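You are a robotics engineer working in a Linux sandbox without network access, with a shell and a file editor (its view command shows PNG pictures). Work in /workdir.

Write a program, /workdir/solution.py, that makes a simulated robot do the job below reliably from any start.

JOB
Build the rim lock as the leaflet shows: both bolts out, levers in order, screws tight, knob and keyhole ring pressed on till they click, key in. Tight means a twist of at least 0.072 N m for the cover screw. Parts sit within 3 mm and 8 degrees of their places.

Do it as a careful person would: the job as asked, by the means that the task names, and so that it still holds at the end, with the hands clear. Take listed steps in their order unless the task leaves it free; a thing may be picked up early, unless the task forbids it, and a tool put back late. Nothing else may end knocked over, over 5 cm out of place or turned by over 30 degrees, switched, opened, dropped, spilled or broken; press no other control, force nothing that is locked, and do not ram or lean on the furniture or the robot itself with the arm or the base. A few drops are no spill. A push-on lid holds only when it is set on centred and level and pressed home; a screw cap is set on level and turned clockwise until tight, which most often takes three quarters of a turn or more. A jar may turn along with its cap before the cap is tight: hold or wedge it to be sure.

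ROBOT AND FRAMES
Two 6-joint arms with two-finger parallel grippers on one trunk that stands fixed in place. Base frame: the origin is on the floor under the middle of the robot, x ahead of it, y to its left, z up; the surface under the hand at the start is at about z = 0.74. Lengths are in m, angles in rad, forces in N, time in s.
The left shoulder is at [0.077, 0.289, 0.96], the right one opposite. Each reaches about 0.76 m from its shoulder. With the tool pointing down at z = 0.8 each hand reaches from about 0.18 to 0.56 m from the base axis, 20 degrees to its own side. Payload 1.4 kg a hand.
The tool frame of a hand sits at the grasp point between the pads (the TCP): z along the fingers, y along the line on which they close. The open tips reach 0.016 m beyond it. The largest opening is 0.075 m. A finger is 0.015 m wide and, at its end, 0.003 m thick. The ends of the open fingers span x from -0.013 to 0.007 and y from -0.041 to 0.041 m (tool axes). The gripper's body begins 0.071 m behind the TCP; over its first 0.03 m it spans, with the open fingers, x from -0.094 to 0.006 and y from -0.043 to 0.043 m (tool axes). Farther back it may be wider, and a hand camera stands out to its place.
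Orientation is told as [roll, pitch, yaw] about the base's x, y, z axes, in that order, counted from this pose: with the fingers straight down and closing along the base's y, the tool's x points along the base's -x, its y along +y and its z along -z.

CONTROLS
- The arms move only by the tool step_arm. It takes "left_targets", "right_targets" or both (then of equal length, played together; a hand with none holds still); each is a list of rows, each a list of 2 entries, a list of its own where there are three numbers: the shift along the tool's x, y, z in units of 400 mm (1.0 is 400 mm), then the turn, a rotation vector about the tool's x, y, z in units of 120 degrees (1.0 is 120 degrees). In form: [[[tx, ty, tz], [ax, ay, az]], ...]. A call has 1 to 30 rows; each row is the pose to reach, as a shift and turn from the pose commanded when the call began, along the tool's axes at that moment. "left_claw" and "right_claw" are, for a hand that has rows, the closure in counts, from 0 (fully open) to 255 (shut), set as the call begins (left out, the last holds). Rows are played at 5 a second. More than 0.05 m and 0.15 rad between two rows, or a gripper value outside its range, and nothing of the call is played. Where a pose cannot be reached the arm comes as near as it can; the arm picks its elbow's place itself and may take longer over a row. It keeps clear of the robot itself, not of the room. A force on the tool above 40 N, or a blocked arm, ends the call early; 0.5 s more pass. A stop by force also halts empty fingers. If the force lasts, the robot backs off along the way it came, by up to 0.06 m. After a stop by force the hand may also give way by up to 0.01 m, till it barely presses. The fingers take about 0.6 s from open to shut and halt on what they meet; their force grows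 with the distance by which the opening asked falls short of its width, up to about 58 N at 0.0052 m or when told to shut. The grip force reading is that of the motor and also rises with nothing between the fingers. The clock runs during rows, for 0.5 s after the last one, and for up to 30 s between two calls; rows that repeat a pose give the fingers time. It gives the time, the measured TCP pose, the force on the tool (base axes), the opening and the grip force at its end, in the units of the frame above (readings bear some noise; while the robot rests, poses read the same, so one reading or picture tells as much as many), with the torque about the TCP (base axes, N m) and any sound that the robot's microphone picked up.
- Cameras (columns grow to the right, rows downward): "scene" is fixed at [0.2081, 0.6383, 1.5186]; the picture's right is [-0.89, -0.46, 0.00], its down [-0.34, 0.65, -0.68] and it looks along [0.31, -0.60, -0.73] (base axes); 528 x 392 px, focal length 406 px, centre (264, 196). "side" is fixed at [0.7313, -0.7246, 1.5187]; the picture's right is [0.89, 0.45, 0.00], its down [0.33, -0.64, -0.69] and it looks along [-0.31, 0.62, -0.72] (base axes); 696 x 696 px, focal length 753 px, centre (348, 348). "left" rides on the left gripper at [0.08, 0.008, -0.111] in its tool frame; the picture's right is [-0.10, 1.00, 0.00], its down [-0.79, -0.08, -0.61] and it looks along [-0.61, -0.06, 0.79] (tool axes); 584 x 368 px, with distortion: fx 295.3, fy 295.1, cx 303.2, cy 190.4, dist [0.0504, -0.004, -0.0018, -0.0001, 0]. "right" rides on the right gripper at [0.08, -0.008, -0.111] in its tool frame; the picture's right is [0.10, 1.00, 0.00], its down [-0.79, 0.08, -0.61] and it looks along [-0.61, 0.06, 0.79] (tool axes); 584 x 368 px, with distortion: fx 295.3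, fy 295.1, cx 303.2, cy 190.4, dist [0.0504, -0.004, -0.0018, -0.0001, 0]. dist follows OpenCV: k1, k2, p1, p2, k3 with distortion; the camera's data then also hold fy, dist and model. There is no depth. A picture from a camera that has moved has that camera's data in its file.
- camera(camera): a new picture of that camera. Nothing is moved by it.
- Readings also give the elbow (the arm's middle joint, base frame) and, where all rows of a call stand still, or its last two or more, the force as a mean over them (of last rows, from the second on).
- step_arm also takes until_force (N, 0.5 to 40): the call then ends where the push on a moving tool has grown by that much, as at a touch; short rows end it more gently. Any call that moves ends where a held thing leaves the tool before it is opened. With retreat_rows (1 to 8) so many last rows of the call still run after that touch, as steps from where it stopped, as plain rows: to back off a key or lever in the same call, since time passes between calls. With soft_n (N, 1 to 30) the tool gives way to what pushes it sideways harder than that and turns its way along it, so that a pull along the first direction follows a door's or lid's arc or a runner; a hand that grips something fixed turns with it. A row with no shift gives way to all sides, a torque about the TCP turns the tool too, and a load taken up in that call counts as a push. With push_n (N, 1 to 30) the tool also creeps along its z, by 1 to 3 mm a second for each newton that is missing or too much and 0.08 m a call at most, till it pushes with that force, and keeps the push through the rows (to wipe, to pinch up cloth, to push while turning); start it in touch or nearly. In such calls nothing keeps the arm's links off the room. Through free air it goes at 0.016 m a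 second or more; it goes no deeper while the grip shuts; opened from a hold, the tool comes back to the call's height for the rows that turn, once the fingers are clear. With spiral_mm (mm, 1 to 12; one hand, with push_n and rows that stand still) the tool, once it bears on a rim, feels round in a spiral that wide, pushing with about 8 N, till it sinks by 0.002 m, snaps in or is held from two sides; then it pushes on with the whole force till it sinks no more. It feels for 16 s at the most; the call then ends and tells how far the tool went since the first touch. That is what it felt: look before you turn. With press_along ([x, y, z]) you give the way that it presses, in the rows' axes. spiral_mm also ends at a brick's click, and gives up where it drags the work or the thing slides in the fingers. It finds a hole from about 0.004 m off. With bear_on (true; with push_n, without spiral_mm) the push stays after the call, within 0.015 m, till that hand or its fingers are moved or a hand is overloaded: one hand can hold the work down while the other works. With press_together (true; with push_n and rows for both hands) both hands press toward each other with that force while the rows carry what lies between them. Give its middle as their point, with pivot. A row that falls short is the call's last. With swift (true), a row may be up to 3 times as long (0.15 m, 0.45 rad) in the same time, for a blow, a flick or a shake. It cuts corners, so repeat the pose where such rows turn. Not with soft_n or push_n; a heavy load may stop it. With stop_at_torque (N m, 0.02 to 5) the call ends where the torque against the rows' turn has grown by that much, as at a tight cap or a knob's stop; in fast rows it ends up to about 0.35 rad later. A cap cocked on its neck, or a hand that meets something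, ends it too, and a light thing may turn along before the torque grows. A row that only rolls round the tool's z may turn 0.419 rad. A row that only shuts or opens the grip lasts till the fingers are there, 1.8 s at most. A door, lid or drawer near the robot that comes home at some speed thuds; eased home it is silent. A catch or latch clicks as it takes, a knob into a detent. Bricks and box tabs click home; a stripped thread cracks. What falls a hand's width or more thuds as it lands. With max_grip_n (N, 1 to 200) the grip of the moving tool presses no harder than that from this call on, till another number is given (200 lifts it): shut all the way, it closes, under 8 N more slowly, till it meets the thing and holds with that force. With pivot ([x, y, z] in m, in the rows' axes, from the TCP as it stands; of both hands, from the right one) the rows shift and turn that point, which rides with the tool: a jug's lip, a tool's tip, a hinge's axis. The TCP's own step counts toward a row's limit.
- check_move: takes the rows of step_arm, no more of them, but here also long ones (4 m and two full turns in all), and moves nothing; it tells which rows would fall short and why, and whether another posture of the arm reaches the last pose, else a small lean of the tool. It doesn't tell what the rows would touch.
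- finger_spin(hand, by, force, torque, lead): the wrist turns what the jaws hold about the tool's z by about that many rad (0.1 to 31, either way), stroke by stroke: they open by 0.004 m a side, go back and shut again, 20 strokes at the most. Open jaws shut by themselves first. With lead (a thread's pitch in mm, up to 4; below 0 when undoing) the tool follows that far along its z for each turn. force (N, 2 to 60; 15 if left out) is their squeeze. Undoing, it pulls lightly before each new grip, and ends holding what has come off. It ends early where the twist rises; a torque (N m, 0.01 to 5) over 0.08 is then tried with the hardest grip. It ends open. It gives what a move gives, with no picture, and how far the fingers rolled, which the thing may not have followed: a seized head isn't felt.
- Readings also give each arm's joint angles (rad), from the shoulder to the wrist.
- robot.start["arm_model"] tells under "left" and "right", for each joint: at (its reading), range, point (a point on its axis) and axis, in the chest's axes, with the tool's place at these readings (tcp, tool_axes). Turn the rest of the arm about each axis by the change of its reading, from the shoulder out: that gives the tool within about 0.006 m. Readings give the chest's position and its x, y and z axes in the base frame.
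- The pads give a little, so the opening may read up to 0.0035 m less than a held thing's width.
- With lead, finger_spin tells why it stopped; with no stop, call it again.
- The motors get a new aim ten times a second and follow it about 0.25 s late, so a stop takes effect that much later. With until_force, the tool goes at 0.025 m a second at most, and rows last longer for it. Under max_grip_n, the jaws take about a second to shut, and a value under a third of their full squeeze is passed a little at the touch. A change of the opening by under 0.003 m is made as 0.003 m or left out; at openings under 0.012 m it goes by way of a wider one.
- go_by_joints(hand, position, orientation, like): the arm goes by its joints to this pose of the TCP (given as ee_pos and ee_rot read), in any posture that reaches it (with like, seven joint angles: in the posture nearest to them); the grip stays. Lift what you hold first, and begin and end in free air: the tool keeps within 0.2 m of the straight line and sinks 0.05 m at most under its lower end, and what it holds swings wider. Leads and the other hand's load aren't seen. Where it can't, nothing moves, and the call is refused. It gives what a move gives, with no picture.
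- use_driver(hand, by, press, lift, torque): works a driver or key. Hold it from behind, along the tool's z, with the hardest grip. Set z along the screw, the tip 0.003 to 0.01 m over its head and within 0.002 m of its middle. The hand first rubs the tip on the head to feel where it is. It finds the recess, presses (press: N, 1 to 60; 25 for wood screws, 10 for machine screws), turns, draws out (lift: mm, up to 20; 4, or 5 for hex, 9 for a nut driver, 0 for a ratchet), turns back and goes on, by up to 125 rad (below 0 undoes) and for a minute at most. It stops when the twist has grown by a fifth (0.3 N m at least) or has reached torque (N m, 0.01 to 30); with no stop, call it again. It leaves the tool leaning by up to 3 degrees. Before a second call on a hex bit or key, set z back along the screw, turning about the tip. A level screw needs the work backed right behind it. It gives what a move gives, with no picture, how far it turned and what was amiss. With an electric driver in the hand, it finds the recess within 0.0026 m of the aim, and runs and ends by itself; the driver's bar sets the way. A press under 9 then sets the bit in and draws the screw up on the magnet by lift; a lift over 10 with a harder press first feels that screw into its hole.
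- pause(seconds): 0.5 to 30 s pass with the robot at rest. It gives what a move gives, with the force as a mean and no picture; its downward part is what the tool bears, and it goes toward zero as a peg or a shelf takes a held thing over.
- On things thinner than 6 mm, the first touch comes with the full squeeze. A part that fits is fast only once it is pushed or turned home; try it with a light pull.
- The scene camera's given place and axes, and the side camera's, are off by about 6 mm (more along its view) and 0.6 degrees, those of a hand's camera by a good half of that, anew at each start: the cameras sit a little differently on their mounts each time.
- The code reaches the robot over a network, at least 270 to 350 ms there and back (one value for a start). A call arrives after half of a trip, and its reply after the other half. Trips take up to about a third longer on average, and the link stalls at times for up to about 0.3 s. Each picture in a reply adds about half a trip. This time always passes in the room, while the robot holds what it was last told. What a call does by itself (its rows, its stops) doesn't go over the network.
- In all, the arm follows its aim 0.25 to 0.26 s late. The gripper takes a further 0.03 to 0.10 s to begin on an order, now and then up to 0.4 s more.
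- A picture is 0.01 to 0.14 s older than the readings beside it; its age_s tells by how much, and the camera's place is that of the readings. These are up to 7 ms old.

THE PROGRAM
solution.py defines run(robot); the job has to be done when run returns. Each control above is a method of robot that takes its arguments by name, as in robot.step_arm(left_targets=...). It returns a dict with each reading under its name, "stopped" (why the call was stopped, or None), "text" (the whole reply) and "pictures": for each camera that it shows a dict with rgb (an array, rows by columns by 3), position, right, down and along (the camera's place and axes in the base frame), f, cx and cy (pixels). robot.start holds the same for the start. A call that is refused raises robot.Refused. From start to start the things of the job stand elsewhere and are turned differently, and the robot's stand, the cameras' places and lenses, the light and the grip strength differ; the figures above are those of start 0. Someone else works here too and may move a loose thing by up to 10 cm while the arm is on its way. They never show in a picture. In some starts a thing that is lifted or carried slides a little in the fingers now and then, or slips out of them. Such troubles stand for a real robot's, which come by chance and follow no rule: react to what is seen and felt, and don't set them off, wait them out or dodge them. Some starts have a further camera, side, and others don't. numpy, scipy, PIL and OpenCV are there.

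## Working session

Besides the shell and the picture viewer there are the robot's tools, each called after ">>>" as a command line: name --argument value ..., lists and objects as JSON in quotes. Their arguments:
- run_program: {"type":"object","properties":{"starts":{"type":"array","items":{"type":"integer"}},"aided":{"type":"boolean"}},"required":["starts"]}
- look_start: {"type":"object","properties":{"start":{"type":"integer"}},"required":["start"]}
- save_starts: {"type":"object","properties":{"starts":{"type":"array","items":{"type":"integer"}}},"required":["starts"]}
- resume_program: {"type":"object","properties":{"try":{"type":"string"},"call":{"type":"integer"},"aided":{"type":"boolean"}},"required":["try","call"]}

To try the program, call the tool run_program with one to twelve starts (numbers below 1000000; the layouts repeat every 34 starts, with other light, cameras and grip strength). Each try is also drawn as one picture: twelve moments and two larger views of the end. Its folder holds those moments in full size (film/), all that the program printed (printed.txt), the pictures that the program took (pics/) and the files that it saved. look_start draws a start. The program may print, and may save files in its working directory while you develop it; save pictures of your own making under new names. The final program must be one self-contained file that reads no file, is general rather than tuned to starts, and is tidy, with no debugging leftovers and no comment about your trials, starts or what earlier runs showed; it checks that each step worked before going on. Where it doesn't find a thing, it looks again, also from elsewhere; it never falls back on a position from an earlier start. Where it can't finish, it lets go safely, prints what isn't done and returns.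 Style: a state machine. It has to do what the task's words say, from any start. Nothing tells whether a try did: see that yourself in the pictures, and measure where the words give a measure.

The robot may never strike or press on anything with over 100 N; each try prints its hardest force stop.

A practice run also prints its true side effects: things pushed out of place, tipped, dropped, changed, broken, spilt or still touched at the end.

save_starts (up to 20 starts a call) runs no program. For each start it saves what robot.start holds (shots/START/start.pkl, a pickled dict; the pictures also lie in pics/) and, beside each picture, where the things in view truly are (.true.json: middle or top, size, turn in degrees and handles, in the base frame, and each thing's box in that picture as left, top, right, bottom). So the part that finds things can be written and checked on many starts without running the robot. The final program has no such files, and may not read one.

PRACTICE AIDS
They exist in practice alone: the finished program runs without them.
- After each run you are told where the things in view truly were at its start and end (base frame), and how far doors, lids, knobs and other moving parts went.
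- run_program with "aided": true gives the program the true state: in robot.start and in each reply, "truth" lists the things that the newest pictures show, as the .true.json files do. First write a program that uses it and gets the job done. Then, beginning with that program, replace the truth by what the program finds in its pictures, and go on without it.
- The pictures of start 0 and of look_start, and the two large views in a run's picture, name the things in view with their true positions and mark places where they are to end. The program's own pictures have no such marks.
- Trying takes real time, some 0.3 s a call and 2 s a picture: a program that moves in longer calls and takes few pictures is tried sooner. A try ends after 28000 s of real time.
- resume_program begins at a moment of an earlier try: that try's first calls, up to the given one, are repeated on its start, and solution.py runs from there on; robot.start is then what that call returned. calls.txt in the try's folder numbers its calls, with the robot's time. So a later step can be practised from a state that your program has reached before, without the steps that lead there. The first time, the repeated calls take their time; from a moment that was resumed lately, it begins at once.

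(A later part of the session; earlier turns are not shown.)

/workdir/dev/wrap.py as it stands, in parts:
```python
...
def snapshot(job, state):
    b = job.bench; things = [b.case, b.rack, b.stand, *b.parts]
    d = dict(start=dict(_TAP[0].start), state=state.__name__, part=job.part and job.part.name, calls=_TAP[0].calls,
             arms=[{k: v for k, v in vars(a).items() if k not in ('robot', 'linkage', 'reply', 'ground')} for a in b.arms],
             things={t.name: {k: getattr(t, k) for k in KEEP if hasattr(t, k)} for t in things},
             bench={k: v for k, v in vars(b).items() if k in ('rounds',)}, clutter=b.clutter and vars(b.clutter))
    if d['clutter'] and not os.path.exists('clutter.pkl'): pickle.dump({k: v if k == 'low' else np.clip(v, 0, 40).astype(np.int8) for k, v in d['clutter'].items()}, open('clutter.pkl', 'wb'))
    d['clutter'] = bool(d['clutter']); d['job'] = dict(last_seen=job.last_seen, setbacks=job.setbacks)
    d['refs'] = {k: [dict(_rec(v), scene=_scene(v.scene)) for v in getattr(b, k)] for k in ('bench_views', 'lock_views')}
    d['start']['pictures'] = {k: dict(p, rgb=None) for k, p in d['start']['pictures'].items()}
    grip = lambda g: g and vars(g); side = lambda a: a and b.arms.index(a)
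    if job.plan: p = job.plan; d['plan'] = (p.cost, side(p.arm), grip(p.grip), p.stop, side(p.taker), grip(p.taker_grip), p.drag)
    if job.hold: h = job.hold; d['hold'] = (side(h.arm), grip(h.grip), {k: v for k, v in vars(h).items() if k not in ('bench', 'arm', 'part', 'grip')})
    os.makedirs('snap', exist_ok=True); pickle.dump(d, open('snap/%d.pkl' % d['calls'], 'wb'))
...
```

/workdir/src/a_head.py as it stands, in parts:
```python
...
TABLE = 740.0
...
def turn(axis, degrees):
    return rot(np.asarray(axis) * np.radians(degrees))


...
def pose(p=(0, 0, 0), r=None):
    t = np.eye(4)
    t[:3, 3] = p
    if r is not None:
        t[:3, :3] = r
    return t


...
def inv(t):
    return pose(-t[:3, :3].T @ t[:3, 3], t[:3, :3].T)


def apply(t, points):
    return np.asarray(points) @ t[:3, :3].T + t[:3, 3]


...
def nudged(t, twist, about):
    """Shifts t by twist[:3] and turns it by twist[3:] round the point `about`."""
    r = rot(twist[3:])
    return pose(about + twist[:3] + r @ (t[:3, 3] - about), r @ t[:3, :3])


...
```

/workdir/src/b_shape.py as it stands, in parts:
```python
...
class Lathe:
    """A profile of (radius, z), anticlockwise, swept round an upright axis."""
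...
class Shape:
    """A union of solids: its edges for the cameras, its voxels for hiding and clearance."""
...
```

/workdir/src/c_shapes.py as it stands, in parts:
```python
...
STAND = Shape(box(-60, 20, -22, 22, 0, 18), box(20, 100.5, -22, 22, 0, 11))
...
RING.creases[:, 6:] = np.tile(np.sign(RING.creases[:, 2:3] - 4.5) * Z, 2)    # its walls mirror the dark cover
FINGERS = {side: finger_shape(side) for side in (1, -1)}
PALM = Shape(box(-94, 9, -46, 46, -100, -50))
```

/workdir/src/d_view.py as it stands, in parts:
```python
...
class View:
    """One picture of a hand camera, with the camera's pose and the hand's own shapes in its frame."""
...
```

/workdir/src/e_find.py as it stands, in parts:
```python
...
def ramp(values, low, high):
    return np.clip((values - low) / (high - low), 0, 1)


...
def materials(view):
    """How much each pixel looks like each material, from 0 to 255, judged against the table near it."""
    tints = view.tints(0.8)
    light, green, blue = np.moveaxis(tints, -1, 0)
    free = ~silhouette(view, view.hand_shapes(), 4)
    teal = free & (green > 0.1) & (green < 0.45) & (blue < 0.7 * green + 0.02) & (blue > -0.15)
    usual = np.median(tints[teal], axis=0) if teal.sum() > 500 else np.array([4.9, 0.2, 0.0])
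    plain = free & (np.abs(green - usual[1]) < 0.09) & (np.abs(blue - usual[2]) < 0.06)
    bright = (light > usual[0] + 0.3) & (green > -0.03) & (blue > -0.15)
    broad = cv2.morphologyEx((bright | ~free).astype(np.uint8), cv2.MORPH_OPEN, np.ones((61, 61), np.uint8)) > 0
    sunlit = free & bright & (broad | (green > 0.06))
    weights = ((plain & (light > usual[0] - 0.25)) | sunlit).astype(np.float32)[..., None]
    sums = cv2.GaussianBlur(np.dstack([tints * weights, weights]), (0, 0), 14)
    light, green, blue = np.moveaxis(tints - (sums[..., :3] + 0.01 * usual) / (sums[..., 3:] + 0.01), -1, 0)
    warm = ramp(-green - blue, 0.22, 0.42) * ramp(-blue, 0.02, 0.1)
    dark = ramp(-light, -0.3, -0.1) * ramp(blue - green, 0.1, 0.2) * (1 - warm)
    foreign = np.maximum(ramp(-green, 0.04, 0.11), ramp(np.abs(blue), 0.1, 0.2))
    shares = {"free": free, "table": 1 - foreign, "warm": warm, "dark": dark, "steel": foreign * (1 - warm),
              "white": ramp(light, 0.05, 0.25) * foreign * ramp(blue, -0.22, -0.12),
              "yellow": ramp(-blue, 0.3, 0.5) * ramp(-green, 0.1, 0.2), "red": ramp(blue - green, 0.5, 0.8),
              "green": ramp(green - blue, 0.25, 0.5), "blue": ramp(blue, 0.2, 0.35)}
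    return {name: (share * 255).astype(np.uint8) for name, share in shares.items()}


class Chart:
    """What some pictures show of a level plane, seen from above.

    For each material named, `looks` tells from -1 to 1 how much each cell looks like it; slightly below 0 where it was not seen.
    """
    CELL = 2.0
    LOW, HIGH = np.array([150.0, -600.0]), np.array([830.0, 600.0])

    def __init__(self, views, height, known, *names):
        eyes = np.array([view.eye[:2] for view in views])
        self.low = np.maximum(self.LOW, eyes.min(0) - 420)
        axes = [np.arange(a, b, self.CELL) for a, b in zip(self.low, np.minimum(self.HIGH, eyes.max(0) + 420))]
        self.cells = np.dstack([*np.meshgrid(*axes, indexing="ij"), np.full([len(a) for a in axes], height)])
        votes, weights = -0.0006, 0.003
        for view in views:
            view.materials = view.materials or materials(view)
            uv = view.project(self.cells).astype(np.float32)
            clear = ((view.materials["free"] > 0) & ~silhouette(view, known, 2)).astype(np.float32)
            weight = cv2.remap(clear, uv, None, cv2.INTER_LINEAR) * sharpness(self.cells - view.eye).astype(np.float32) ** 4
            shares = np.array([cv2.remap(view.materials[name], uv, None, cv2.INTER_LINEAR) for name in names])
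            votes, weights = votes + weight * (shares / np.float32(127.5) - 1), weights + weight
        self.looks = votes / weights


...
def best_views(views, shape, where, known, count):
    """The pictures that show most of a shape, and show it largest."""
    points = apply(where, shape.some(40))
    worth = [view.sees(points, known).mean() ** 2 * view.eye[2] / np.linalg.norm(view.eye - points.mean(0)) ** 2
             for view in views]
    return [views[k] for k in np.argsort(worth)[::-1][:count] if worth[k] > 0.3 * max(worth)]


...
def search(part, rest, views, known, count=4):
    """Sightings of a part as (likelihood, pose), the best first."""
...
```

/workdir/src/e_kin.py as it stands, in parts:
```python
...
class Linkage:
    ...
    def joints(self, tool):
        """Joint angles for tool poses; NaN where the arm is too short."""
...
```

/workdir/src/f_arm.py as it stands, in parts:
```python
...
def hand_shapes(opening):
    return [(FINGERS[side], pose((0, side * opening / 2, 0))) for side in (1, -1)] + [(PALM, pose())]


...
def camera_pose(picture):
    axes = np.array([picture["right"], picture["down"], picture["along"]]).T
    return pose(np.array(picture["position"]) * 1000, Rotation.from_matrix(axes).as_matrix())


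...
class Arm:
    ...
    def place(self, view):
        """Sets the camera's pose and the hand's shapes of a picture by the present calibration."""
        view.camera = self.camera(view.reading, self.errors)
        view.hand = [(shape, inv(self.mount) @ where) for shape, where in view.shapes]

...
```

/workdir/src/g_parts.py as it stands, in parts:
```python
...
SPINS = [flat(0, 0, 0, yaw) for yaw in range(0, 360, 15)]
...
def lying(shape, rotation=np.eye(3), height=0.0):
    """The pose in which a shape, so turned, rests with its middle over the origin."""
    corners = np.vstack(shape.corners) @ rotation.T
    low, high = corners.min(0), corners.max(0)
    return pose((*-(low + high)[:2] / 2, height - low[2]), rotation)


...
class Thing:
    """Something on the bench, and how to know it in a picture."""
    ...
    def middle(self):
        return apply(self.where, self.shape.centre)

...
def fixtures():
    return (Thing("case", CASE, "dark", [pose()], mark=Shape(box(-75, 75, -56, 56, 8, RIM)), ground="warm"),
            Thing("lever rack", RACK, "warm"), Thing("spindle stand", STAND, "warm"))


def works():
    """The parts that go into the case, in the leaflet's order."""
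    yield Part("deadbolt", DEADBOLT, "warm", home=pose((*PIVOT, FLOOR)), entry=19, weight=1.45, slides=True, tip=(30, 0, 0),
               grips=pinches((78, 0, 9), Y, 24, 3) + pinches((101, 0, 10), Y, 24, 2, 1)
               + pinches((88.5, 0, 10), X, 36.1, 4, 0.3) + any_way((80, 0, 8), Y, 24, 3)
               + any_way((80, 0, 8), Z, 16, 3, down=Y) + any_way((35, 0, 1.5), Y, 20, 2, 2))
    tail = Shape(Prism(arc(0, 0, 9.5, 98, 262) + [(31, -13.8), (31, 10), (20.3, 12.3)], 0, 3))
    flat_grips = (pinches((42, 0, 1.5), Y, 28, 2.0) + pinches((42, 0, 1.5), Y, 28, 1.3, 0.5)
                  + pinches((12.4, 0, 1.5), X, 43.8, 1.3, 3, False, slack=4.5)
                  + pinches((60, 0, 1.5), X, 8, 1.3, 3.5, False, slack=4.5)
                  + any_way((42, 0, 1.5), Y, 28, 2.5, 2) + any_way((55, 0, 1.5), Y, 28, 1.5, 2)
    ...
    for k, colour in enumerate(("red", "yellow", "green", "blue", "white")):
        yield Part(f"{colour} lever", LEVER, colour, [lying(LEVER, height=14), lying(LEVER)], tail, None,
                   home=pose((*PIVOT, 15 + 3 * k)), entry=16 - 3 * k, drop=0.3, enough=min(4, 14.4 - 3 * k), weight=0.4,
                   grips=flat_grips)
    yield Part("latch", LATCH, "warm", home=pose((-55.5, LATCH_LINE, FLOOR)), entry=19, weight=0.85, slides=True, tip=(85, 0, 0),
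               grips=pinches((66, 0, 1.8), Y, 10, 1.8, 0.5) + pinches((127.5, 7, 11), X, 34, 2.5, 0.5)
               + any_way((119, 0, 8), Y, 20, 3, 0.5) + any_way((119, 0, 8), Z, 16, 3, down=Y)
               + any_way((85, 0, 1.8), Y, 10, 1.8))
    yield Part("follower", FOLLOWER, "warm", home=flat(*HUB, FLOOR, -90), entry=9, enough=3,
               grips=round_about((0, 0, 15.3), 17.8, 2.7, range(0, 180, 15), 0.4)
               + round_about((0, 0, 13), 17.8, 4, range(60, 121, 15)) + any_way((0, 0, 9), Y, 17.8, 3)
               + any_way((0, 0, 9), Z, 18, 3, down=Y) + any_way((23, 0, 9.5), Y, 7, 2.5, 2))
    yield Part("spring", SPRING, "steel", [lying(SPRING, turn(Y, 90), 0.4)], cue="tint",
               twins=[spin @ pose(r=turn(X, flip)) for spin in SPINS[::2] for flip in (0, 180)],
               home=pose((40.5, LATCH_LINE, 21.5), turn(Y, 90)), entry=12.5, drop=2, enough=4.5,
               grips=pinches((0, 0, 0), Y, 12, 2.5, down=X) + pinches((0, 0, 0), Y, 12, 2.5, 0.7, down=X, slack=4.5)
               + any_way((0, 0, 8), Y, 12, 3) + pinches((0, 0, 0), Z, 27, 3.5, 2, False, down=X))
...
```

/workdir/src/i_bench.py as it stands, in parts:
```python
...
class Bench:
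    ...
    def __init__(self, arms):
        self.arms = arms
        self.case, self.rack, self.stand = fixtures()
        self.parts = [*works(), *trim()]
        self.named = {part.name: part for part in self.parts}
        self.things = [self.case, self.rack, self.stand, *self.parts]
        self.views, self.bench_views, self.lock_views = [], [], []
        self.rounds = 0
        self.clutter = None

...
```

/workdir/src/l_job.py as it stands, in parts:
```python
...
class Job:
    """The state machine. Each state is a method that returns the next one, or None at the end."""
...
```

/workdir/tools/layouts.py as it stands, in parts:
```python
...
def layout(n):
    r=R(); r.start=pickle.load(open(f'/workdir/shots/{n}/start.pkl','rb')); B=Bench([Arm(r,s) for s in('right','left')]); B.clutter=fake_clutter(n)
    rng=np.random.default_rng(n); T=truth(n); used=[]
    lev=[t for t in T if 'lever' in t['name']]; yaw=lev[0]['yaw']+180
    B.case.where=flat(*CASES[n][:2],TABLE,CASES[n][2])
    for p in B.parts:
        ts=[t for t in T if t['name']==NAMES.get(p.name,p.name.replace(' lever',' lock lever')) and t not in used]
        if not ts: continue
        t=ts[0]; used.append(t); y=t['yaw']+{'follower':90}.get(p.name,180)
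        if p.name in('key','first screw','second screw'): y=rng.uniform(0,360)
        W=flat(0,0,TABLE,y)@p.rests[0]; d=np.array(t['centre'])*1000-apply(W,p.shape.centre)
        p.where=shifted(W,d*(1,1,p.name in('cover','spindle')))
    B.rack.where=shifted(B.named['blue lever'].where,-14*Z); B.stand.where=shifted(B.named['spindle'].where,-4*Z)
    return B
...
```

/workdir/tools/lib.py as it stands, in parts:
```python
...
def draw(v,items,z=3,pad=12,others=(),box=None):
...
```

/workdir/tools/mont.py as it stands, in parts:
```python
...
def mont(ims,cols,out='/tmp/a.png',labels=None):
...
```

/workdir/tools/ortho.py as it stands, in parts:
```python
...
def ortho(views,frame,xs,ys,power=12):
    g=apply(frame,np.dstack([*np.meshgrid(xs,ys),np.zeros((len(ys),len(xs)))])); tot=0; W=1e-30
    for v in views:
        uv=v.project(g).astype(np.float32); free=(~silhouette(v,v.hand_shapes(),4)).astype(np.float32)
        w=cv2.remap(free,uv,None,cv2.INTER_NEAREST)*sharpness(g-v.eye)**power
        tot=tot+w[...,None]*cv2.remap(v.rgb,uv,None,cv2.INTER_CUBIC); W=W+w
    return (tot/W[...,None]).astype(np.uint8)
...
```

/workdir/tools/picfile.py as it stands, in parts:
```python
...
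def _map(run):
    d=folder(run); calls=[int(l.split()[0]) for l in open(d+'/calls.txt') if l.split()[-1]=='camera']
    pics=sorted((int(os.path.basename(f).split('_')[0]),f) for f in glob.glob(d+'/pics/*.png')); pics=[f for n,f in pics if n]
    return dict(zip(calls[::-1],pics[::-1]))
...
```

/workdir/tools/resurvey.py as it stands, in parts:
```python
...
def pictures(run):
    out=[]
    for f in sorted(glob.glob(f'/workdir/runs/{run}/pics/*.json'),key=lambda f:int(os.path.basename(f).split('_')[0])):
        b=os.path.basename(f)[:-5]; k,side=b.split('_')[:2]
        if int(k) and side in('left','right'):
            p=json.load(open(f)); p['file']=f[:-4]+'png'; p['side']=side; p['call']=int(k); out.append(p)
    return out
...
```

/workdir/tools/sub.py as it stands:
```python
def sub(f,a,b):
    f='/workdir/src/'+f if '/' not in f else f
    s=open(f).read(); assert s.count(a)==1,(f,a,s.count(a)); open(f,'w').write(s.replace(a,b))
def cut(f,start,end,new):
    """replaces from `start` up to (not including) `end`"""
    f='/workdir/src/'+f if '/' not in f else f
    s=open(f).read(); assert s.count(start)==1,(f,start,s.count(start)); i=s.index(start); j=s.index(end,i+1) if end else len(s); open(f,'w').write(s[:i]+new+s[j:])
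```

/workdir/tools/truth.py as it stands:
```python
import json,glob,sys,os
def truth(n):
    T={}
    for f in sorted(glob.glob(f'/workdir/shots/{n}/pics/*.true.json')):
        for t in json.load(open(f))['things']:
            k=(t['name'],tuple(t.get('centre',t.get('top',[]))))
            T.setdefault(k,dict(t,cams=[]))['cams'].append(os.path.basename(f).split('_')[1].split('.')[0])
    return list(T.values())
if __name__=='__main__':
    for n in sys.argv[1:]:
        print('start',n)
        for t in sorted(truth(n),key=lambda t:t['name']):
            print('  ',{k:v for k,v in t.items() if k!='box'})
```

```bash
cd /workdir && pkill -f tools/cache.py; cat > tools/cache.py <<'EOF'
"""calibrated survey views of a run, for working on the finder offline"""
import sys; sys.path.insert(0,'/workdir/tools')
from resurvey import *
def snaps(run): return sorted(int(os.path.basename(f)[:-4]) for f in glob.glob(f'/workdir/runs/{run}/snap/*.pkl'))
def load(run):
    for c in snaps(run):
        d=pickle.load(open(f'/workdir/runs/{run}/snap/{c}.pkl','rb'))
        if d['clutter']: break
    r=R(); r.start=d['start']=pickle.load(open(f'/workdir/runs/{run}/snap/0.pkl','rb'))['start']; B=Job(r).bench
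    nominal={a.side:a.mount.copy() for a in B.arms}; A={a.side:a for a in B.arms}
    for a,v in zip(B.arms,d['arms']): a.mount,a.errors=v['mount'],v['errors']
    last=min(r['vid'] for r in d['refs']['lock_views']); bench=[r['vid'] for r in d['refs']['bench_views']]
    for p in pictures(run):
        if p['call']>=last: break
        a=A[p['side']]; p['rgb']=cv2.imread(p['file'])[:,:,::-1].copy()
        rd=camera_pose(p)@inv(nominal[a.side]); q=a.linkage.joints(rd)[0]; a.play_taken=np.clip(a.play_taken+a.swing-q,-a.PLAY,a.PLAY); a.swing=q
        v=View(p); v.arm,v.reading,v.shapes,v.vid=a,nudged(rd,np.r_[0,0,0,Z*a.play_taken],a.linkage.base),hand_shapes(75),p['call']; a.place(v); B.views.append(v)
    B.bench_views=[v for v in B.views if v.vid in bench]; B.old={k:t['where'] for k,t in d['things'].items()}
    for t in B.things: t.where=B.old.get(t.name)
    return B
RUNS=['035_start18','035_start21','035_start23','035_start28','035_start30','036_start102','036_start104','036_start105','036_start109','036_start110','036_start113']
if __name__=='__main__':
    for run in RUNS: B=load(run); print(run,len(B.views),len(B.bench_views),[k for k,w in B.old.items() if w is None])
EOF
rm -rf cache; export OMP_NUM_THREADS=1; python3 tools/cache.py; cat tools/picfile.py; python3 tools/truth.py 2 | cut -c1-220
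```

```text
035_start18 30 6 []
035_start21 18 3 []
035_start23 18 3 []
035_start28 18 3 ['rose']
035_start30 18 3 ['keyhole ring']
036_start102 26 4 []
036_start104 25 5 []
036_start105 26 4 []
036_start109 23 3 ['spring']
036_start110 25 2 []
036_start113 23 5 ['keyhole ring']
import glob,os,functools
def folder(run): return f'/workdir/runs/{run}' if os.path.exists(f'/workdir/runs/{run}') else glob.glob(f'/workdir/runs/{run}*')[0]
@functools.lru_cache(None)
def _map(run):
    d=folder(run); calls=[int(l.split()[0]) for l in open(d+'/calls.txt') if l.split()[-1]=='camera']
    pics=sorted((int(os.path.basename(f).split('_')[0]),f) for f in glob.glob(d+'/pics/*.png')); pics=[f for n,f in pics if n]
    return dict(zip(calls[::-1],pics[::-1]))
def picfile(run,vid): return _map(run)[vid]
start 2
   {'name': 'bevelled brass bolt', 'centre': [0.397, -0.353, 0.748], 'size': [0.145, 0.02, 0.016], 'yaw': -175.0, 'tilt': 0, 'foot_top_z': [0.74, 0.756], 'cams': ['left', 'right', 'scene', 'side']}
   {'name': 'black lock cover', 'centre': [0.551, -0.23, 0.761], 'size': [0.15, 0.112, 0.014], 'yaw': -91.0, 'tilt': 0, 'foot_top_z': [0.754, 0.768], 'cams': ['left', 'right', 'scene', 'side']}
   {'name': 'blue lock lever', 'centre': [0.456, 0.076, 0.755], 'size': [0.073, 0.028, 0.003], 'yaw': -91.0, 'tilt': 0, 'foot_top_z': [0.754, 0.757], 'cams': ['left', 'right', 'scene', 'side']}
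   {'name': 'brass deadbolt', 'centre': [0.266, -0.032, 0.749], 'size': [0.116, 0.024, 0.019], 'yaw': 1.0, 'tilt': 0, 'foot_top_z': [0.74, 0.759], 'cams': ['left', 'right', 'scene', 'side']}
   {'name': 'brass follower', 'centre': [0.265, -0.324, 0.749], 'size': [0.018, 0.04, 0.018], 'yaw': -168.0, 'tilt': 0, 'foot_top_z': [0.74, 0.758], 'cams': ['left', 'right', 'scene', 'side']}
   {'name': 'brass knob rose', 'centre': [0.654, 0.21, 0.744], 'size': [0.046, 0.046, 0.008], 'yaw': -20.0, 'tilt': 0, 'foot_top_z': [0.74, 0.748], 'cams': ['left', 'right', 'scene', 'side']}
   {'name': 'cover screw', 'centre': [0.587, 0.18, 0.744], 'size': [0.009, 0.009, 0.018], 'yaw': -48.0, 'tilt': 79, 'foot_top_z': [0.737, 0.75], 'cams': ['left', 'right', 'scene', 'side']}
   {'name': 'cover screw', 'centre': [0.227, 0.064, 0.743], 'size': [0.009, 0.009, 0.018], 'yaw': 3.0, 'tilt': 80, 'foot_top_z': [0.736, 0.751], 'cams': ['left', 'right', 'scene', 'side']}
   {'name': 'green lock lever', 'centre': [0.572, 0.075, 0.755], 'size': [0.073, 0.028, 0.003], 'yaw': -91.0, 'tilt': 0, 'foot_top_z': [0.754, 0.757], 'cams': ['left', 'right', 'scene', 'side']}
   {'name': 'latch spring', 'centre': [0.252, -0.124, 0.746], 'size': [0.027, 0.012, 0.012], 'yaw': -26.0, 'tilt': 0, 'foot_top_z': [0.74, 0.752], 'cams': ['left', 'right', 'scene', 'side']}
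   {'name': 'long bit key', 'centre': [0.389, 0.185, 0.743], 'size': [0.032, 0.014, 0.085], 'yaw': 100.0, 'tilt': 97, 'foot_top_z': [0.731, 0.755], 'cams': ['left', 'right', 'scene', 'side']}
   {'name': 'red lock lever', 'centre': [0.514, 0.075, 0.755], 'size': [0.073, 0.028, 0.003], 'yaw': -91.0, 'tilt': 0, 'foot_top_z': [0.754, 0.757], 'cams': ['left', 'right', 'scene', 'side']}
   {'name': 'square spindle', 'centre': [0.509, 0.216, 0.771], 'size': [0.008, 0.008, 0.054], 'yaw': -93.0, 'tilt': 0, 'foot_top_z': [0.744, 0.798], 'cams': ['left', 'right', 'scene', 'side']}
   {'name': 'white china knob', 'centre': [0.34, 0.34, 0.764], 'size': [0.049, 0.049, 0.048], 'yaw': -140.0, 'tilt': 0, 'foot_top_z': [0.74, 0.788], 'cams': ['left', 'right', 'scene', 'side']}
   {'name': 'white lock lever', 'centre': [0.398, 0.076, 0.755], 'size': [0.073, 0.028, 0.003], 'yaw': -91.0, 'tilt': 0, 'foot_top_z': [0.754, 0.757], 'cams': ['left', 'right', 'scene', 'side']}
   {'name': 'yellow lock lever', 'centre': [0.34, 0.077, 0.755], 'size': [0.073, 0.028, 0.003], 'yaw': -91.0, 'tilt': 0, 'foot_top_z': [0.754, 0.757], 'cams': ['left', 'right', 'scene', 'side']}
```

```bash
cd /workdir && python3 - <<'EOF'
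import sys; sys.path.insert(0,'/workdir/tools')
from sub import *
sub('/workdir/tools/cache.py',"""    for p in pictures(run):
""","""    calls={f:c for c,f in __import__('picfile')._map(run).items()}
    for p in pictures(run):
        p['call']=calls[p['file']]
""")
EOF
export OMP_NUM_THREADS=1; python3 tools/cache.py; sed -n 1,150p src/b_shape.py
```

```text
035_start18 38 14 []
035_start21 24 12 []
035_start23 24 12 []
035_start28 24 12 ['rose']
035_start30 24 12 ['keyhole ring']
036_start102 33 18 []
036_start104 33 17 []
036_start105 33 18 []
036_start109 31 16 ['spring']
036_start110 32 17 []
036_start113 30 15 ['keyhole ring']
# ---------------------------------------------------------------- solid shapes

def arc(x, y, radius, start=0, end=360):
    count = max(3, int(abs(end - start) / 15) + 1)
    angles = np.radians(np.linspace(start, end, count))
    points = np.c_[x + radius * np.cos(angles), y + radius * np.sin(angles)]
    return [tuple(p) for p in (points[:-1] if abs(end - start) == 360 else points)]


def rect(x0, x1, y0, y1, radius=0.0):
    if not radius:
        return [(x0, y0), (x1, y0), (x1, y1), (x0, y1)]
    r = radius
    return (arc(x0 + r, y0 + r, r, 180, 270) + arc(x1 - r, y0 + r, r, 270, 360)
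            + arc(x1 - r, y1 - r, r, 0, 90) + arc(x0 + r, y1 - r, r, 90, 180))


def encloses(loop, u, v):
    inside = np.zeros(np.broadcast(u, v).shape, bool)
    for (u0, v0), (u1, v1) in zip(loop, np.roll(loop, -1, 0)):
        if v0 != v1:
            inside ^= ((v0 > v) != (v1 > v)) & (u < u0 + (v - v0) * (u1 - u0) / (v1 - v0))
    return inside


def sides(loop):
    """Yields each side of a loop with its outward normal and that of the side before."""
    ends = np.roll(loop, -1, 0)
    normals = unit((ends - loop)[:, ::-1] * (1, -1))
    return zip(loop, ends, normals, np.roll(normals, 1, 0))


def between(a, b, spacing=1.0):
    count = max(1, round(np.linalg.norm(b - a) / spacing))
    return a + (b - a) * ((np.arange(count) + 0.5) / count)[:, None]


def crease(a, b, normal, other):
    """Rows of point, tangent and the normals of the two faces that meet there."""
    a, b = np.asarray(a, float), np.asarray(b, float)
    return [np.r_[p, unit(b - a), normal, other] for p in between(a, b)]


class Prism:
    """An outline (anticlockwise) with holes, drawn out along z."""

    def __init__(self, outline, z0, z1, holes=()):
        self.loops = [np.array(outline, float)] + [np.array(h, float)[::-1] for h in holes]
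        self.low = np.r_[self.loops[0].min(0), z0]
        self.high = np.r_[self.loops[0].max(0), z1]

    def contains(self, x, y, z):
        inside = np.logical_xor.reduce([encloses(loop, x, y) for loop in self.loops])
        return inside & (z > self.low[2]) & (z < self.high[2])

    def corners(self):
        return np.array([(*p, z) for p in self.loops[0] for z in (self.low[2], self.high[2])])

    def creases(self):
        z0, z1 = self.low[2], self.high[2]
        rows = []
        for a, b, normal, before in itertools.chain(*map(sides, self.loops)):
            rows += crease([*a, z1], [*b, z1], [*normal, 0], Z)
            rows += crease([*a, z0], [*b, z0], [*normal, 0], -Z)
            if normal @ before < 0.8:
                rows += crease([*a, z0], [*a, z1], [*normal, 0], [*before, 0])
        return rows

    def horizon(self, eye):
        return np.zeros((0, 9))


class Lathe:
    """A profile of (radius, z), anticlockwise, swept round an upright axis."""

    def __init__(self, profile, x=0.0, y=0.0):
        self.profile = np.array(profile, float)
        self.centre = np.array([x, y, 0.0])
        radius = self.profile[:, 0].max()
        self.low = self.centre + (-radius, -radius, self.profile[:, 1].min())
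        self.high = self.centre + (radius, radius, self.profile[:, 1].max())
        self.skin = np.array([[*p, *normal] for a, b, normal, _ in sides(self.profile)
                              for p in between(a, b) if abs(normal[0]) > 0.05 and p[0] > 0])

    def contains(self, x, y, z):
        return encloses(self.profile, np.hypot(x - self.centre[0], y - self.centre[1]) + 1e-6, z)

    def corners(self):
        return np.array([(*p, z) for radius, z in self.profile for p in arc(*self.centre[:2], radius)])

    def creases(self):
        rows = []
        for (radius, z), _, normal, before in sides(self.profile):
            if radius > 0 and normal @ before < 0.85:
                for a in np.linspace(0, 2 * np.pi, int(6.3 * radius) + 1, endpoint=False):
                    out = np.array([np.cos(a), np.sin(a), 0])
                    rows.append(np.r_[self.centre + out * radius + Z * z, -out[1], out[0], 0,
                                      out * normal[0] + Z * normal[1], out * before[0] + Z * before[1]])
        return rows

    def horizon(self, eye):
        """Rows of point, tangent and normal where the surface turns away from the eye."""
        eye = eye - self.centre
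        radius, z, n_out, n_up = self.skin.T
        cosine = (radius * n_out + (z - eye[2]) * n_up) / (n_out * (np.hypot(*eye[:2]) + 1e-6))
        keep = np.tile(np.abs(cosine) < 1, 2)
        swing = np.arccos(np.clip(cosine, -1, 1))
        a = (np.arctan2(eye[1], eye[0]) + np.r_[swing, -swing])[keep]
        radius, z, n_out, n_up = np.tile(self.skin, (2, 1))[keep].T[..., None]
        out = np.c_[np.cos(a), np.sin(a), 0 * a]
        points, normals = out * radius + Z * z, out * n_out + Z * n_up
        return np.c_[points + self.centre, unit(np.cross(normals, points - eye)), normals]


class Wire:
    """A round wire along a line of closely spaced points."""

    def __init__(self, points, radius):
        self.points, self.radius = np.array(points), radius
        self.low, self.high = self.points.min(0) - radius, self.points.max(0) + radius

    def contains(self, x, y, z):
        return np.any([(x - a) ** 2 + (y - b) ** 2 + (z - c) ** 2 < self.radius ** 2
                       for a, b, c in self.points], axis=0)

    def corners(self):
        return self.points

    def creases(self):
        return []

    def horizon(self, eye):
        along = unit(np.gradient(self.points, axis=0))
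        normals = unit(np.cross(along, eye - self.points))
        return np.vstack([np.c_[self.points + s * self.radius * normals, along, s * normals] for s in (1, -1)])


class Hull:
    """The convex hull of some points."""

    def __init__(self, points):
        self.hull = ConvexHull(points)
        self.low, self.high = self.hull.min_bound, self.hull.max_bound

    def contains(self, x, y, z):
        return np.all([a * x + b * y + c * z + d < 0 for a, b, c, d in self.hull.equations], axis=0)

    def corners(self):
        return self.hull.points
```

```bash
cd /workdir && cat > /tmp/o.py <<'EOF'
import sys; sys.path.insert(0,'/workdir/tools')
from cache import *
from ortho import ortho
ims=[];L=[]
for run in sys.argv[1:]:
    B=load(run); s=1.7; xs=np.arange(-680,680,s); ys=np.arange(-850,-170,s)
    F=pose((0,0,TABLE+6),np.array([[0,-1,0],[-1,0,0],[0,0,-1.]])); im=ortho(B.views,F,xs,ys)
    for t in B.things:
        if t.where is not None and any(k in t.name for k in('screw','spring','key','follow','ring','rose')):
            p=apply(inv(F),t.middle); c=(int((p[0]+680)/s),int((p[1]+850)/s)); cv2.circle(im,c,13,(255,0,0),1); cv2.putText(im,t.name[:4],(c[0]+12,c[1]-8),0,.35,(255,255,0))
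    ims.append(im); L.append(run)
mont(ims,2,labels=L)
EOF
export OMP_NUM_THREADS=1; rm -f /tmp/a.png; python3 /tmp/o.py 036_start102 036_start104 036_start105 036_start109 036_start110 036_start113
```

```text
(no output)
```

View /tmp/a.png

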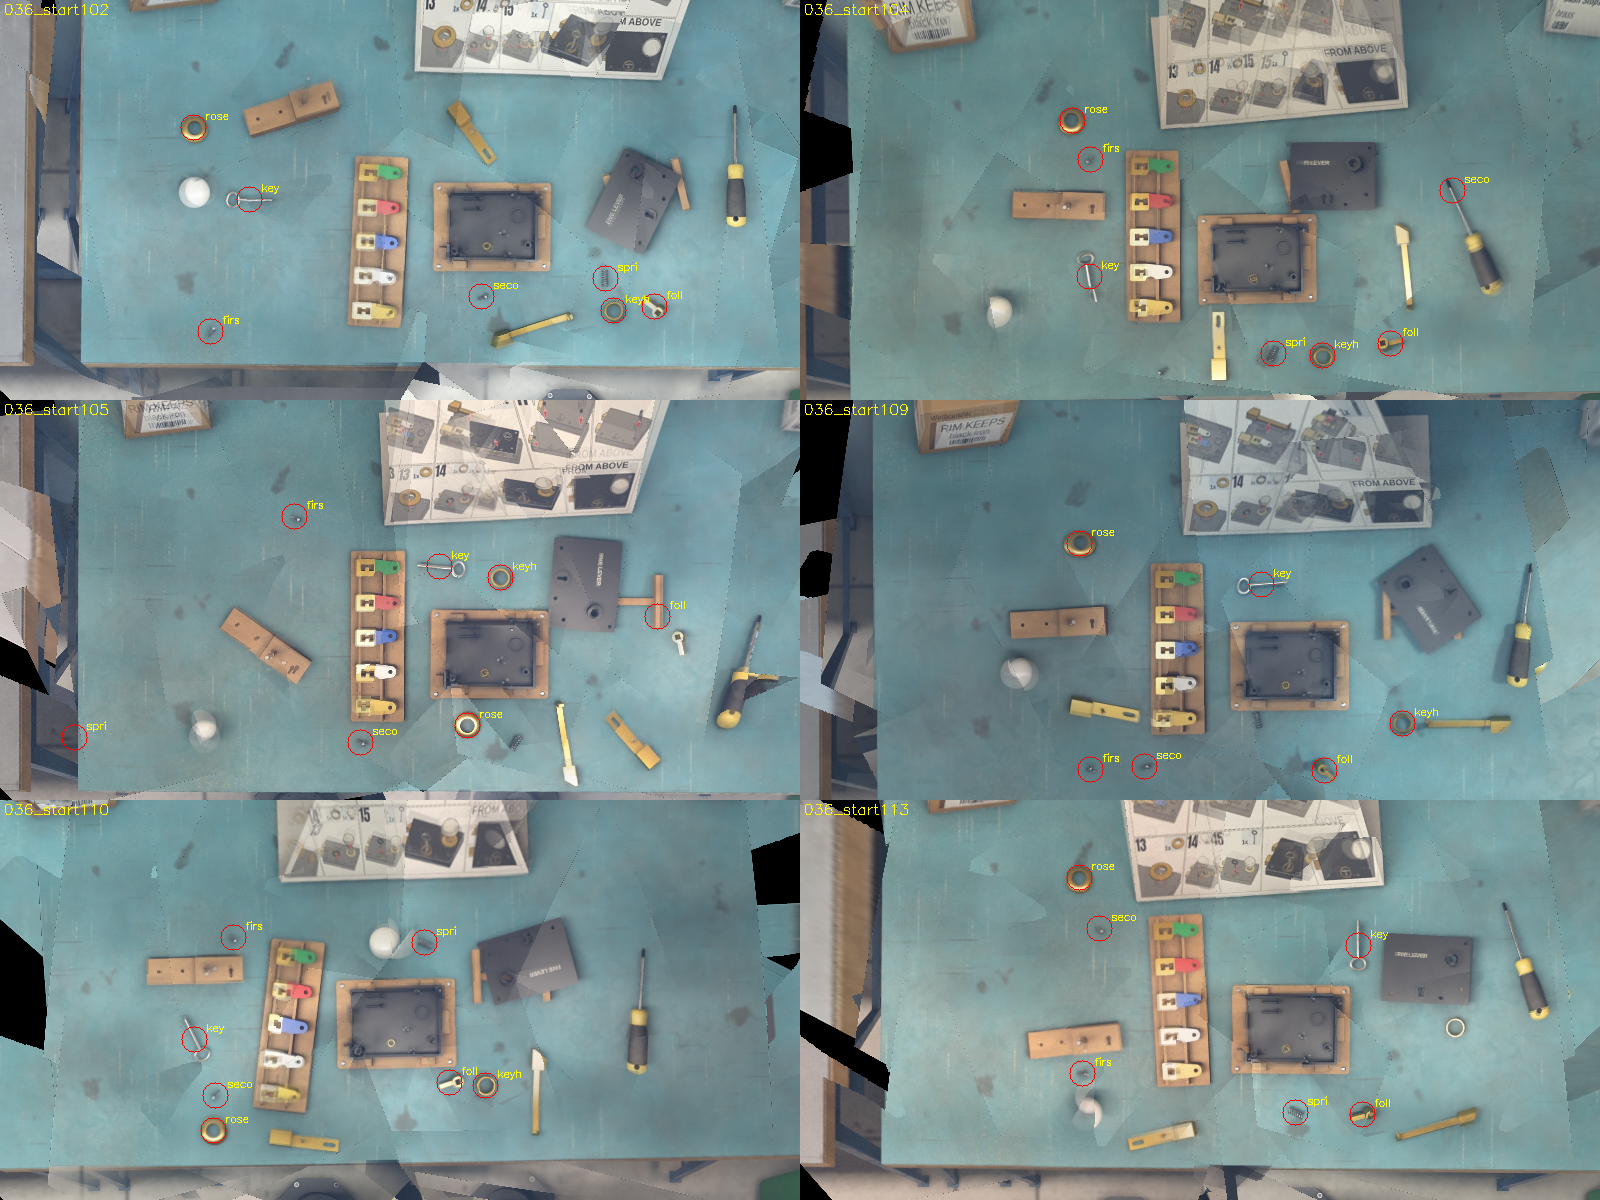

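```bash
cd /workdir && cat > tools/finder.py <<'EOF'
"""finder.py RUN…: candidates for the small parts, against the truth"""
import sys; sys.path.insert(0,'/workdir/tools')
from cache import *
TN={'deadbolt':'brass deadbolt','latch':'bevelled brass bolt','follower':'brass follower','spring':'latch spring','cover':'black lock cover','first screw':'cover screw','second screw':'cover screw','spindle':'square spindle','rose':'brass knob rose','keyhole ring':'keyhole','knob':'white china knob','key':'long bit key'}
def truths(run,B):
    T=truth(int(run.split('start')[1])%34); P={}
    for p in B.parts: P[p.name]=[np.array(t['centre'])*1000 for t in T if TN.get(p.name,p.name.replace(' lever',' lock lever')) in t['name']]
    pairs=[(P[p.name][0],apply(B.old[p.name],p.shape.centre)) for p in B.parts if len(P[p.name])==1 and B.old[p.name] is not None]
    a,b=(np.array([complex(*x[k][:2]) for x in pairs]) for k in(0,1)); ok=abs(b-a-np.median((b-a).real)-1j*np.median((b-a).imag))<15
    c=np.polyfit(a[ok],b[ok],1); f=lambda p:(lambda z:np.array([z.real,z.imag]))(np.polyval(c,complex(*p[:2])))
    return {k:[f(p) for p in v] for k,v in P.items()},[t['name'] for t in T]
if __name__=='__main__':
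    for run in RUNS:
        B=load(run); P,N=truths(run,B)
        print(run,{k:('?' if not P[k] else None if B.old[k] is None else round(min(np.linalg.norm(B.named[k].middle[:2]-p) for p in P[k]))) for k in P if 'lever' not in k}, set(N)-set(TN.values())-{n for n in N if 'lever' in n})
EOF
export OMP_NUM_THREADS=1; python3 tools/finder.py; python3 - <<'EOF'
import sys; sys.path.insert(0,'/workdir/tools')
from truth import *
from collections import Counter
print(Counter(t['name'] for n in range(34) for t in truth(n)))
for n in range(34):
    for t in truth(n):
        if t['name'] in('cover rest',) or 'driver' in t['name']: print(n,{k:v for k,v in t.items() if k not in('box','cams')})
EOF
```

```text
035_start18 {'deadbolt': 0, 'latch': 1, 'follower': 0, 'spring': 1, 'cover': 1, 'first screw': 1, 'second screw': 3, 'spindle': 0, 'rose': 0, 'keyhole ring': '?', 'knob': 1, 'key': 2} set()
035_start21 {'deadbolt': 1, 'latch': 0, 'follower': 1, 'spring': 1, 'cover': 2, 'first screw': 269, 'second screw': 1, 'spindle': 0, 'rose': 1, 'keyhole ring': 1, 'knob': 1, 'key': 1} {'brass keyhole ring'}
035_start23 {'deadbolt': 0, 'latch': 165, 'follower': 1, 'spring': 1, 'cover': 1, 'first screw': 1, 'second screw': 2, 'spindle': 1, 'rose': 0, 'keyhole ring': '?', 'knob': 1, 'key': 516} set()
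035_start28 {'deadbolt': 0, 'latch': 1, 'follower': 1, 'spring': 2, 'cover': 1, 'first screw': 2, 'second screw': 466, 'spindle': 0, 'rose': None, 'keyhole ring': '?', 'knob': 0, 'key': 2} set()
035_start30 {'deadbolt': 1, 'latch': 0, 'follower': 1, 'spring': 1, 'cover': 1, 'first screw': 741, 'second screw': 745, 'spindle': 1, 'rose': 620, 'keyhole ring': '?', 'knob': 1, 'key': 1} set()
036_start102 {'deadbolt': 1, 'latch': 1, 'follower': 1, 'spring': 2, 'cover': 0, 'first screw': 1, 'second screw': 1, 'spindle': 0, 'rose': 1, 'keyhole ring': '?', 'knob': 1, 'key': 1} set()
036_start104 {'deadbolt': 0, 'latch': 1, 'follower': 1, 'spring': 1, 'cover': 1, 'first screw': 0, 'second screw': 579, 'spindle': 1, 'rose': 0, 'keyhole ring': '?', 'knob': 0, 'key': 2} set()
036_start105 {'deadbolt': 0, 'latch': 0, 'follower': 59, 'spring': 749, 'cover': 1, 'first screw': 2, 'second screw': 1, 'spindle': 1, 'rose': 1, 'keyhole ring': '?', 'knob': 1, 'key': 1} set()
036_start109 {'deadbolt': 1, 'latch': 1, 'follower': 1, 'spring': None, 'cover': 1, 'first screw': 2, 'second screw': 3, 'spindle': 1, 'rose': 1, 'keyhole ring': '?', 'knob': 1, 'key': 1} set()
036_start110 {'deadbolt': 1, 'latch': 1, 'follower': 1, 'spring': 0, 'cover': 0, 'first screw': 1, 'second screw': 0, 'spindle': 1, 'rose': 0, 'keyhole ring': '?', 'knob': 1, 'key': 0} set()
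036_start113 {'deadbolt': 0, 'latch': 1, 'follower': 0, 'spring': 2, 'cover': 1, 'first screw': 2, 'second screw': 1, 'spindle': 1, 'rose': 2, 'keyhole ring': '?', 'knob': 1, 'key': 1} set()
Counter({'cover screw': 67, 'brass deadbolt': 34, 'red lock lever': 34, 'yellow lock lever': 34, 'green lock lever': 34, 'blue lock lever': 34, 'white lock lever': 34, 'bevelled brass bolt': 34, 'brass follower': 34, 'black lock cover': 34, 'square spindle': 34, 'brass knob rose': 34, 'long bit key': 34, 'white china knob': 34, 'latch spring': 32, 'brass keyhole ring': 3})
```

```bash
cd /workdir; export OMP_NUM_THREADS=1; rm -f /tmp/a.png; python3 /tmp/o.py 035_start18 035_start21 035_start23 035_start28 035_start30
```

```text
(no output)
```

View /tmp/a.png

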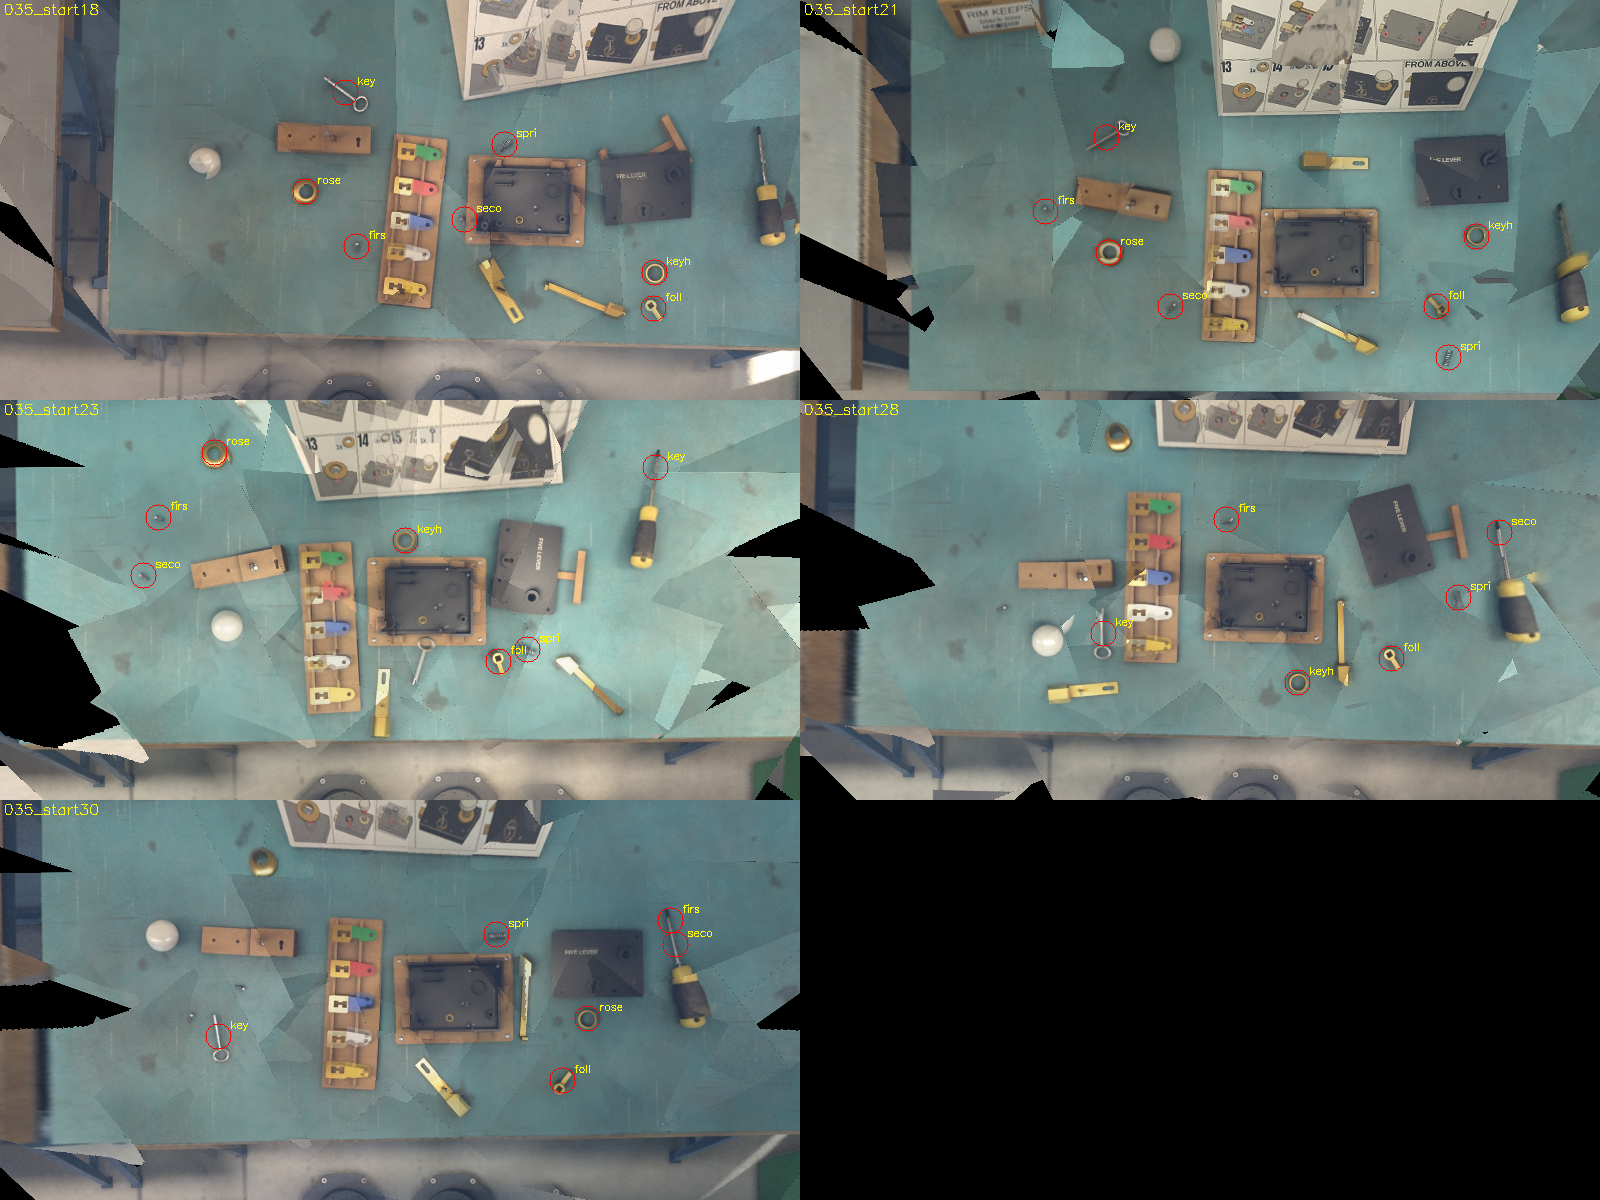

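```bash
cd /workdir && cat > /tmp/e4.py <<'EOF'
import sys; sys.path.insert(0,'/workdir/tools')
from sub import *
f='c_shapes.py'
sub(f,"""FINGERS = {""","""DRIVER = Shape(Lathe([(0, 0), (9, 1), (14.5, 6), (16.5, 15), (16.3, 50), (13, 78), (12.7, 86), (13.5, 100), (11, 106),
                      (2.5, 107), (2.5, 203), (0, 207)]))
FINGERS = {""")
f='g_parts.py'
sub(f,"""Thing("spindle stand", STAND, "warm"))""","""Thing("spindle stand", STAND, "warm"),
            Thing("screwdriver", DRIVER, "any", [lying(DRIVER, turn(Y, 92))], twins=SPINS))""")
s=open('/workdir/src/g_parts.py').read()
for n in('DEADBOLT','LATCH','FOLLOWER','ROSE','RING'): s=s.replace(n+', "warm"',n+', "brass"')
open('/workdir/src/g_parts.py','w').write(s)
f='i_bench.py'
sub(f,"self.case, self.rack, self.stand = fixtures()","self.case, self.rack, self.stand, self.driver = fixtures()")
sub(f,"self.things = [self.case, self.rack, self.stand, *self.parts]","self.things = [self.case, self.rack, self.stand, self.driver, *self.parts]")
f='e_find.py'
sub(f,"""    shares = {"free": free, "table": 1 - foreign, "warm": warm, "dark": dark, "steel": foreign * (1 - warm),
              "white": ramp(light, 0.05, 0.25) * foreign * ramp(blue, -0.22, -0.12),
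""","""    glaring = ramp(light, 0.05, 0.25) * foreign
    shares = {"free": free, "table": 1 - foreign, "any": foreign, "warm": warm, "dark": dark, "steel": foreign * (1 - warm),
              "brass": np.maximum(warm, glaring), "white": glaring * ramp(blue, -0.22, -0.12),
""")
sub(f,"np.array([150.0, -600.0]), np.array([830.0, 600.0])","np.array([150.0, -660.0]), np.array([830.0, 600.0])")
EOF
python3 /tmp/e4.py; sed -i 's/things = \[b.case, b.rack, b.stand, \*b.parts\]/things = b.things/; s/for t in \[b.case, b.rack, b.stand, \*b.parts\]: vars(t).update(d\[.things.\]\[t.name\])/for t in b.things: vars(t).update(d["things"].get(t.name, {}))/; s/r\[.scene.\]\[t.name\]/r["scene"].get(t.name)/' dev/wrap.py
sed -i 's/for t in \[b.case,b.rack,b.stand,\*b.parts\]: vars(t).update(d\[.things.\]\[t.name\])/for t in b.things: vars(t).update(d["things"].get(t.name,{}))/' tools/snap.py
cat > /tmp/d.py <<'EOF'
import sys; sys.path.insert(0,'/workdir/tools')
from finder import *
ims=[];L=[]
for run in RUNS:
    B=load(run); t0=time.time(); d=B.driver
    known=[(t.shape,t.where) for t in B.things if t.where is not None and t.shape.radius>50]
    S=search(d,d.rests[0],B.views,known,3); w=S[0][1]; V=best_views(B.views,d.shape,w,known,3)
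    print(run,[(round(l,2),apply(x,d.shape.centre).round()[:2]) for l,x in S[:4]],'%.1fs'%(time.time()-t0),flush=True)
    ims.append(draw(V[0],[(d.shape,w)],380)); L.append(run)
mont(ims,4,labels=L)
EOF
export OMP_NUM_THREADS=1; rm -f /tmp/a.png; timeout 550 python3 /tmp/d.py
```

```text
035_start18 [(np.float64(0.41), array([ 531., -616.])), (np.float64(0.13), array([ 433., -631.])), (np.float64(0.13), array([ 536., -621.])), (np.float64(0.1), array([ 681., -112.]))] 3.4s
035_start21 [(np.float64(0.2), array([787., 381.])), (np.float64(0.15), array([173., 259.])), (np.float64(0.15), array([655., -36.])), (np.float64(0.12), array([664., -33.]))] 2.5s
035_start23 [(np.float64(0.48), array([ 666., -423.])), (np.float64(0.15), array([ 567., -411.])), (np.float64(0.13), array([ 668., -413.])), (np.float64(0.12), array([ 721., -273.]))] 2.8s
035_start28 [(np.float64(0.15), array([ 574., -439.])), (np.float64(0.14), array([ 671., -421.])), (np.float64(0.12), array([ 768., -347.])), (np.float64(0.09), array([ 767., -342.]))] 2.7s
035_start30 [(np.float64(0.3), array([ 563., -473.])), (np.float64(0.11), array([ 753., -233.])), (np.float64(0.11), array([ 763., -231.])), (np.float64(0.1), array([ 464., -489.]))] 2.8s
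036_start102 [(np.float64(0.61), array([ 567., -569.])), (np.float64(0.19), array([ 471., -574.])), (np.float64(0.17), array([ 714., -450.])), (np.float64(0.17), array([ 572., -565.]))] 3.1s
036_start104 [(np.float64(0.5), array([ 451., -460.])), (np.float64(0.17), array([ 172., -523.])), (np.float64(0.16), array([ 360., -502.])), (np.float64(0.16), array([ 457., -460.]))] 3.3s
036_start105 [(np.float64(0.38), array([ 389., -577.])), (np.float64(0.15), array([788., 418.])), (np.float64(0.12), array([795., 411.])), (np.float64(0.12), array([ 397., -570.]))] 3.3s
036_start109 [(np.float64(0.42), array([ 468., -548.])), (np.float64(0.18), array([ 475., -544.])), (np.float64(0.15), array([ 371., -541.])), (np.float64(0.12), array([ 646., -396.]))] 3.2s
036_start110 [(np.float64(0.47), array([ 494., -406.])), (np.float64(0.17), array([ 499., -412.])), (np.float64(0.14), array([ 395., -399.])), (np.float64(0.11), array([ 742., -220.]))] 3.2s
036_start113 [(np.float64(0.44), array([ 577., -548.])), (np.float64(0.2), array([ 585., -557.])), (np.float64(0.17), array([678., 111.])), (np.float64(0.14), array([ 485., -576.]))] 3.0s
```

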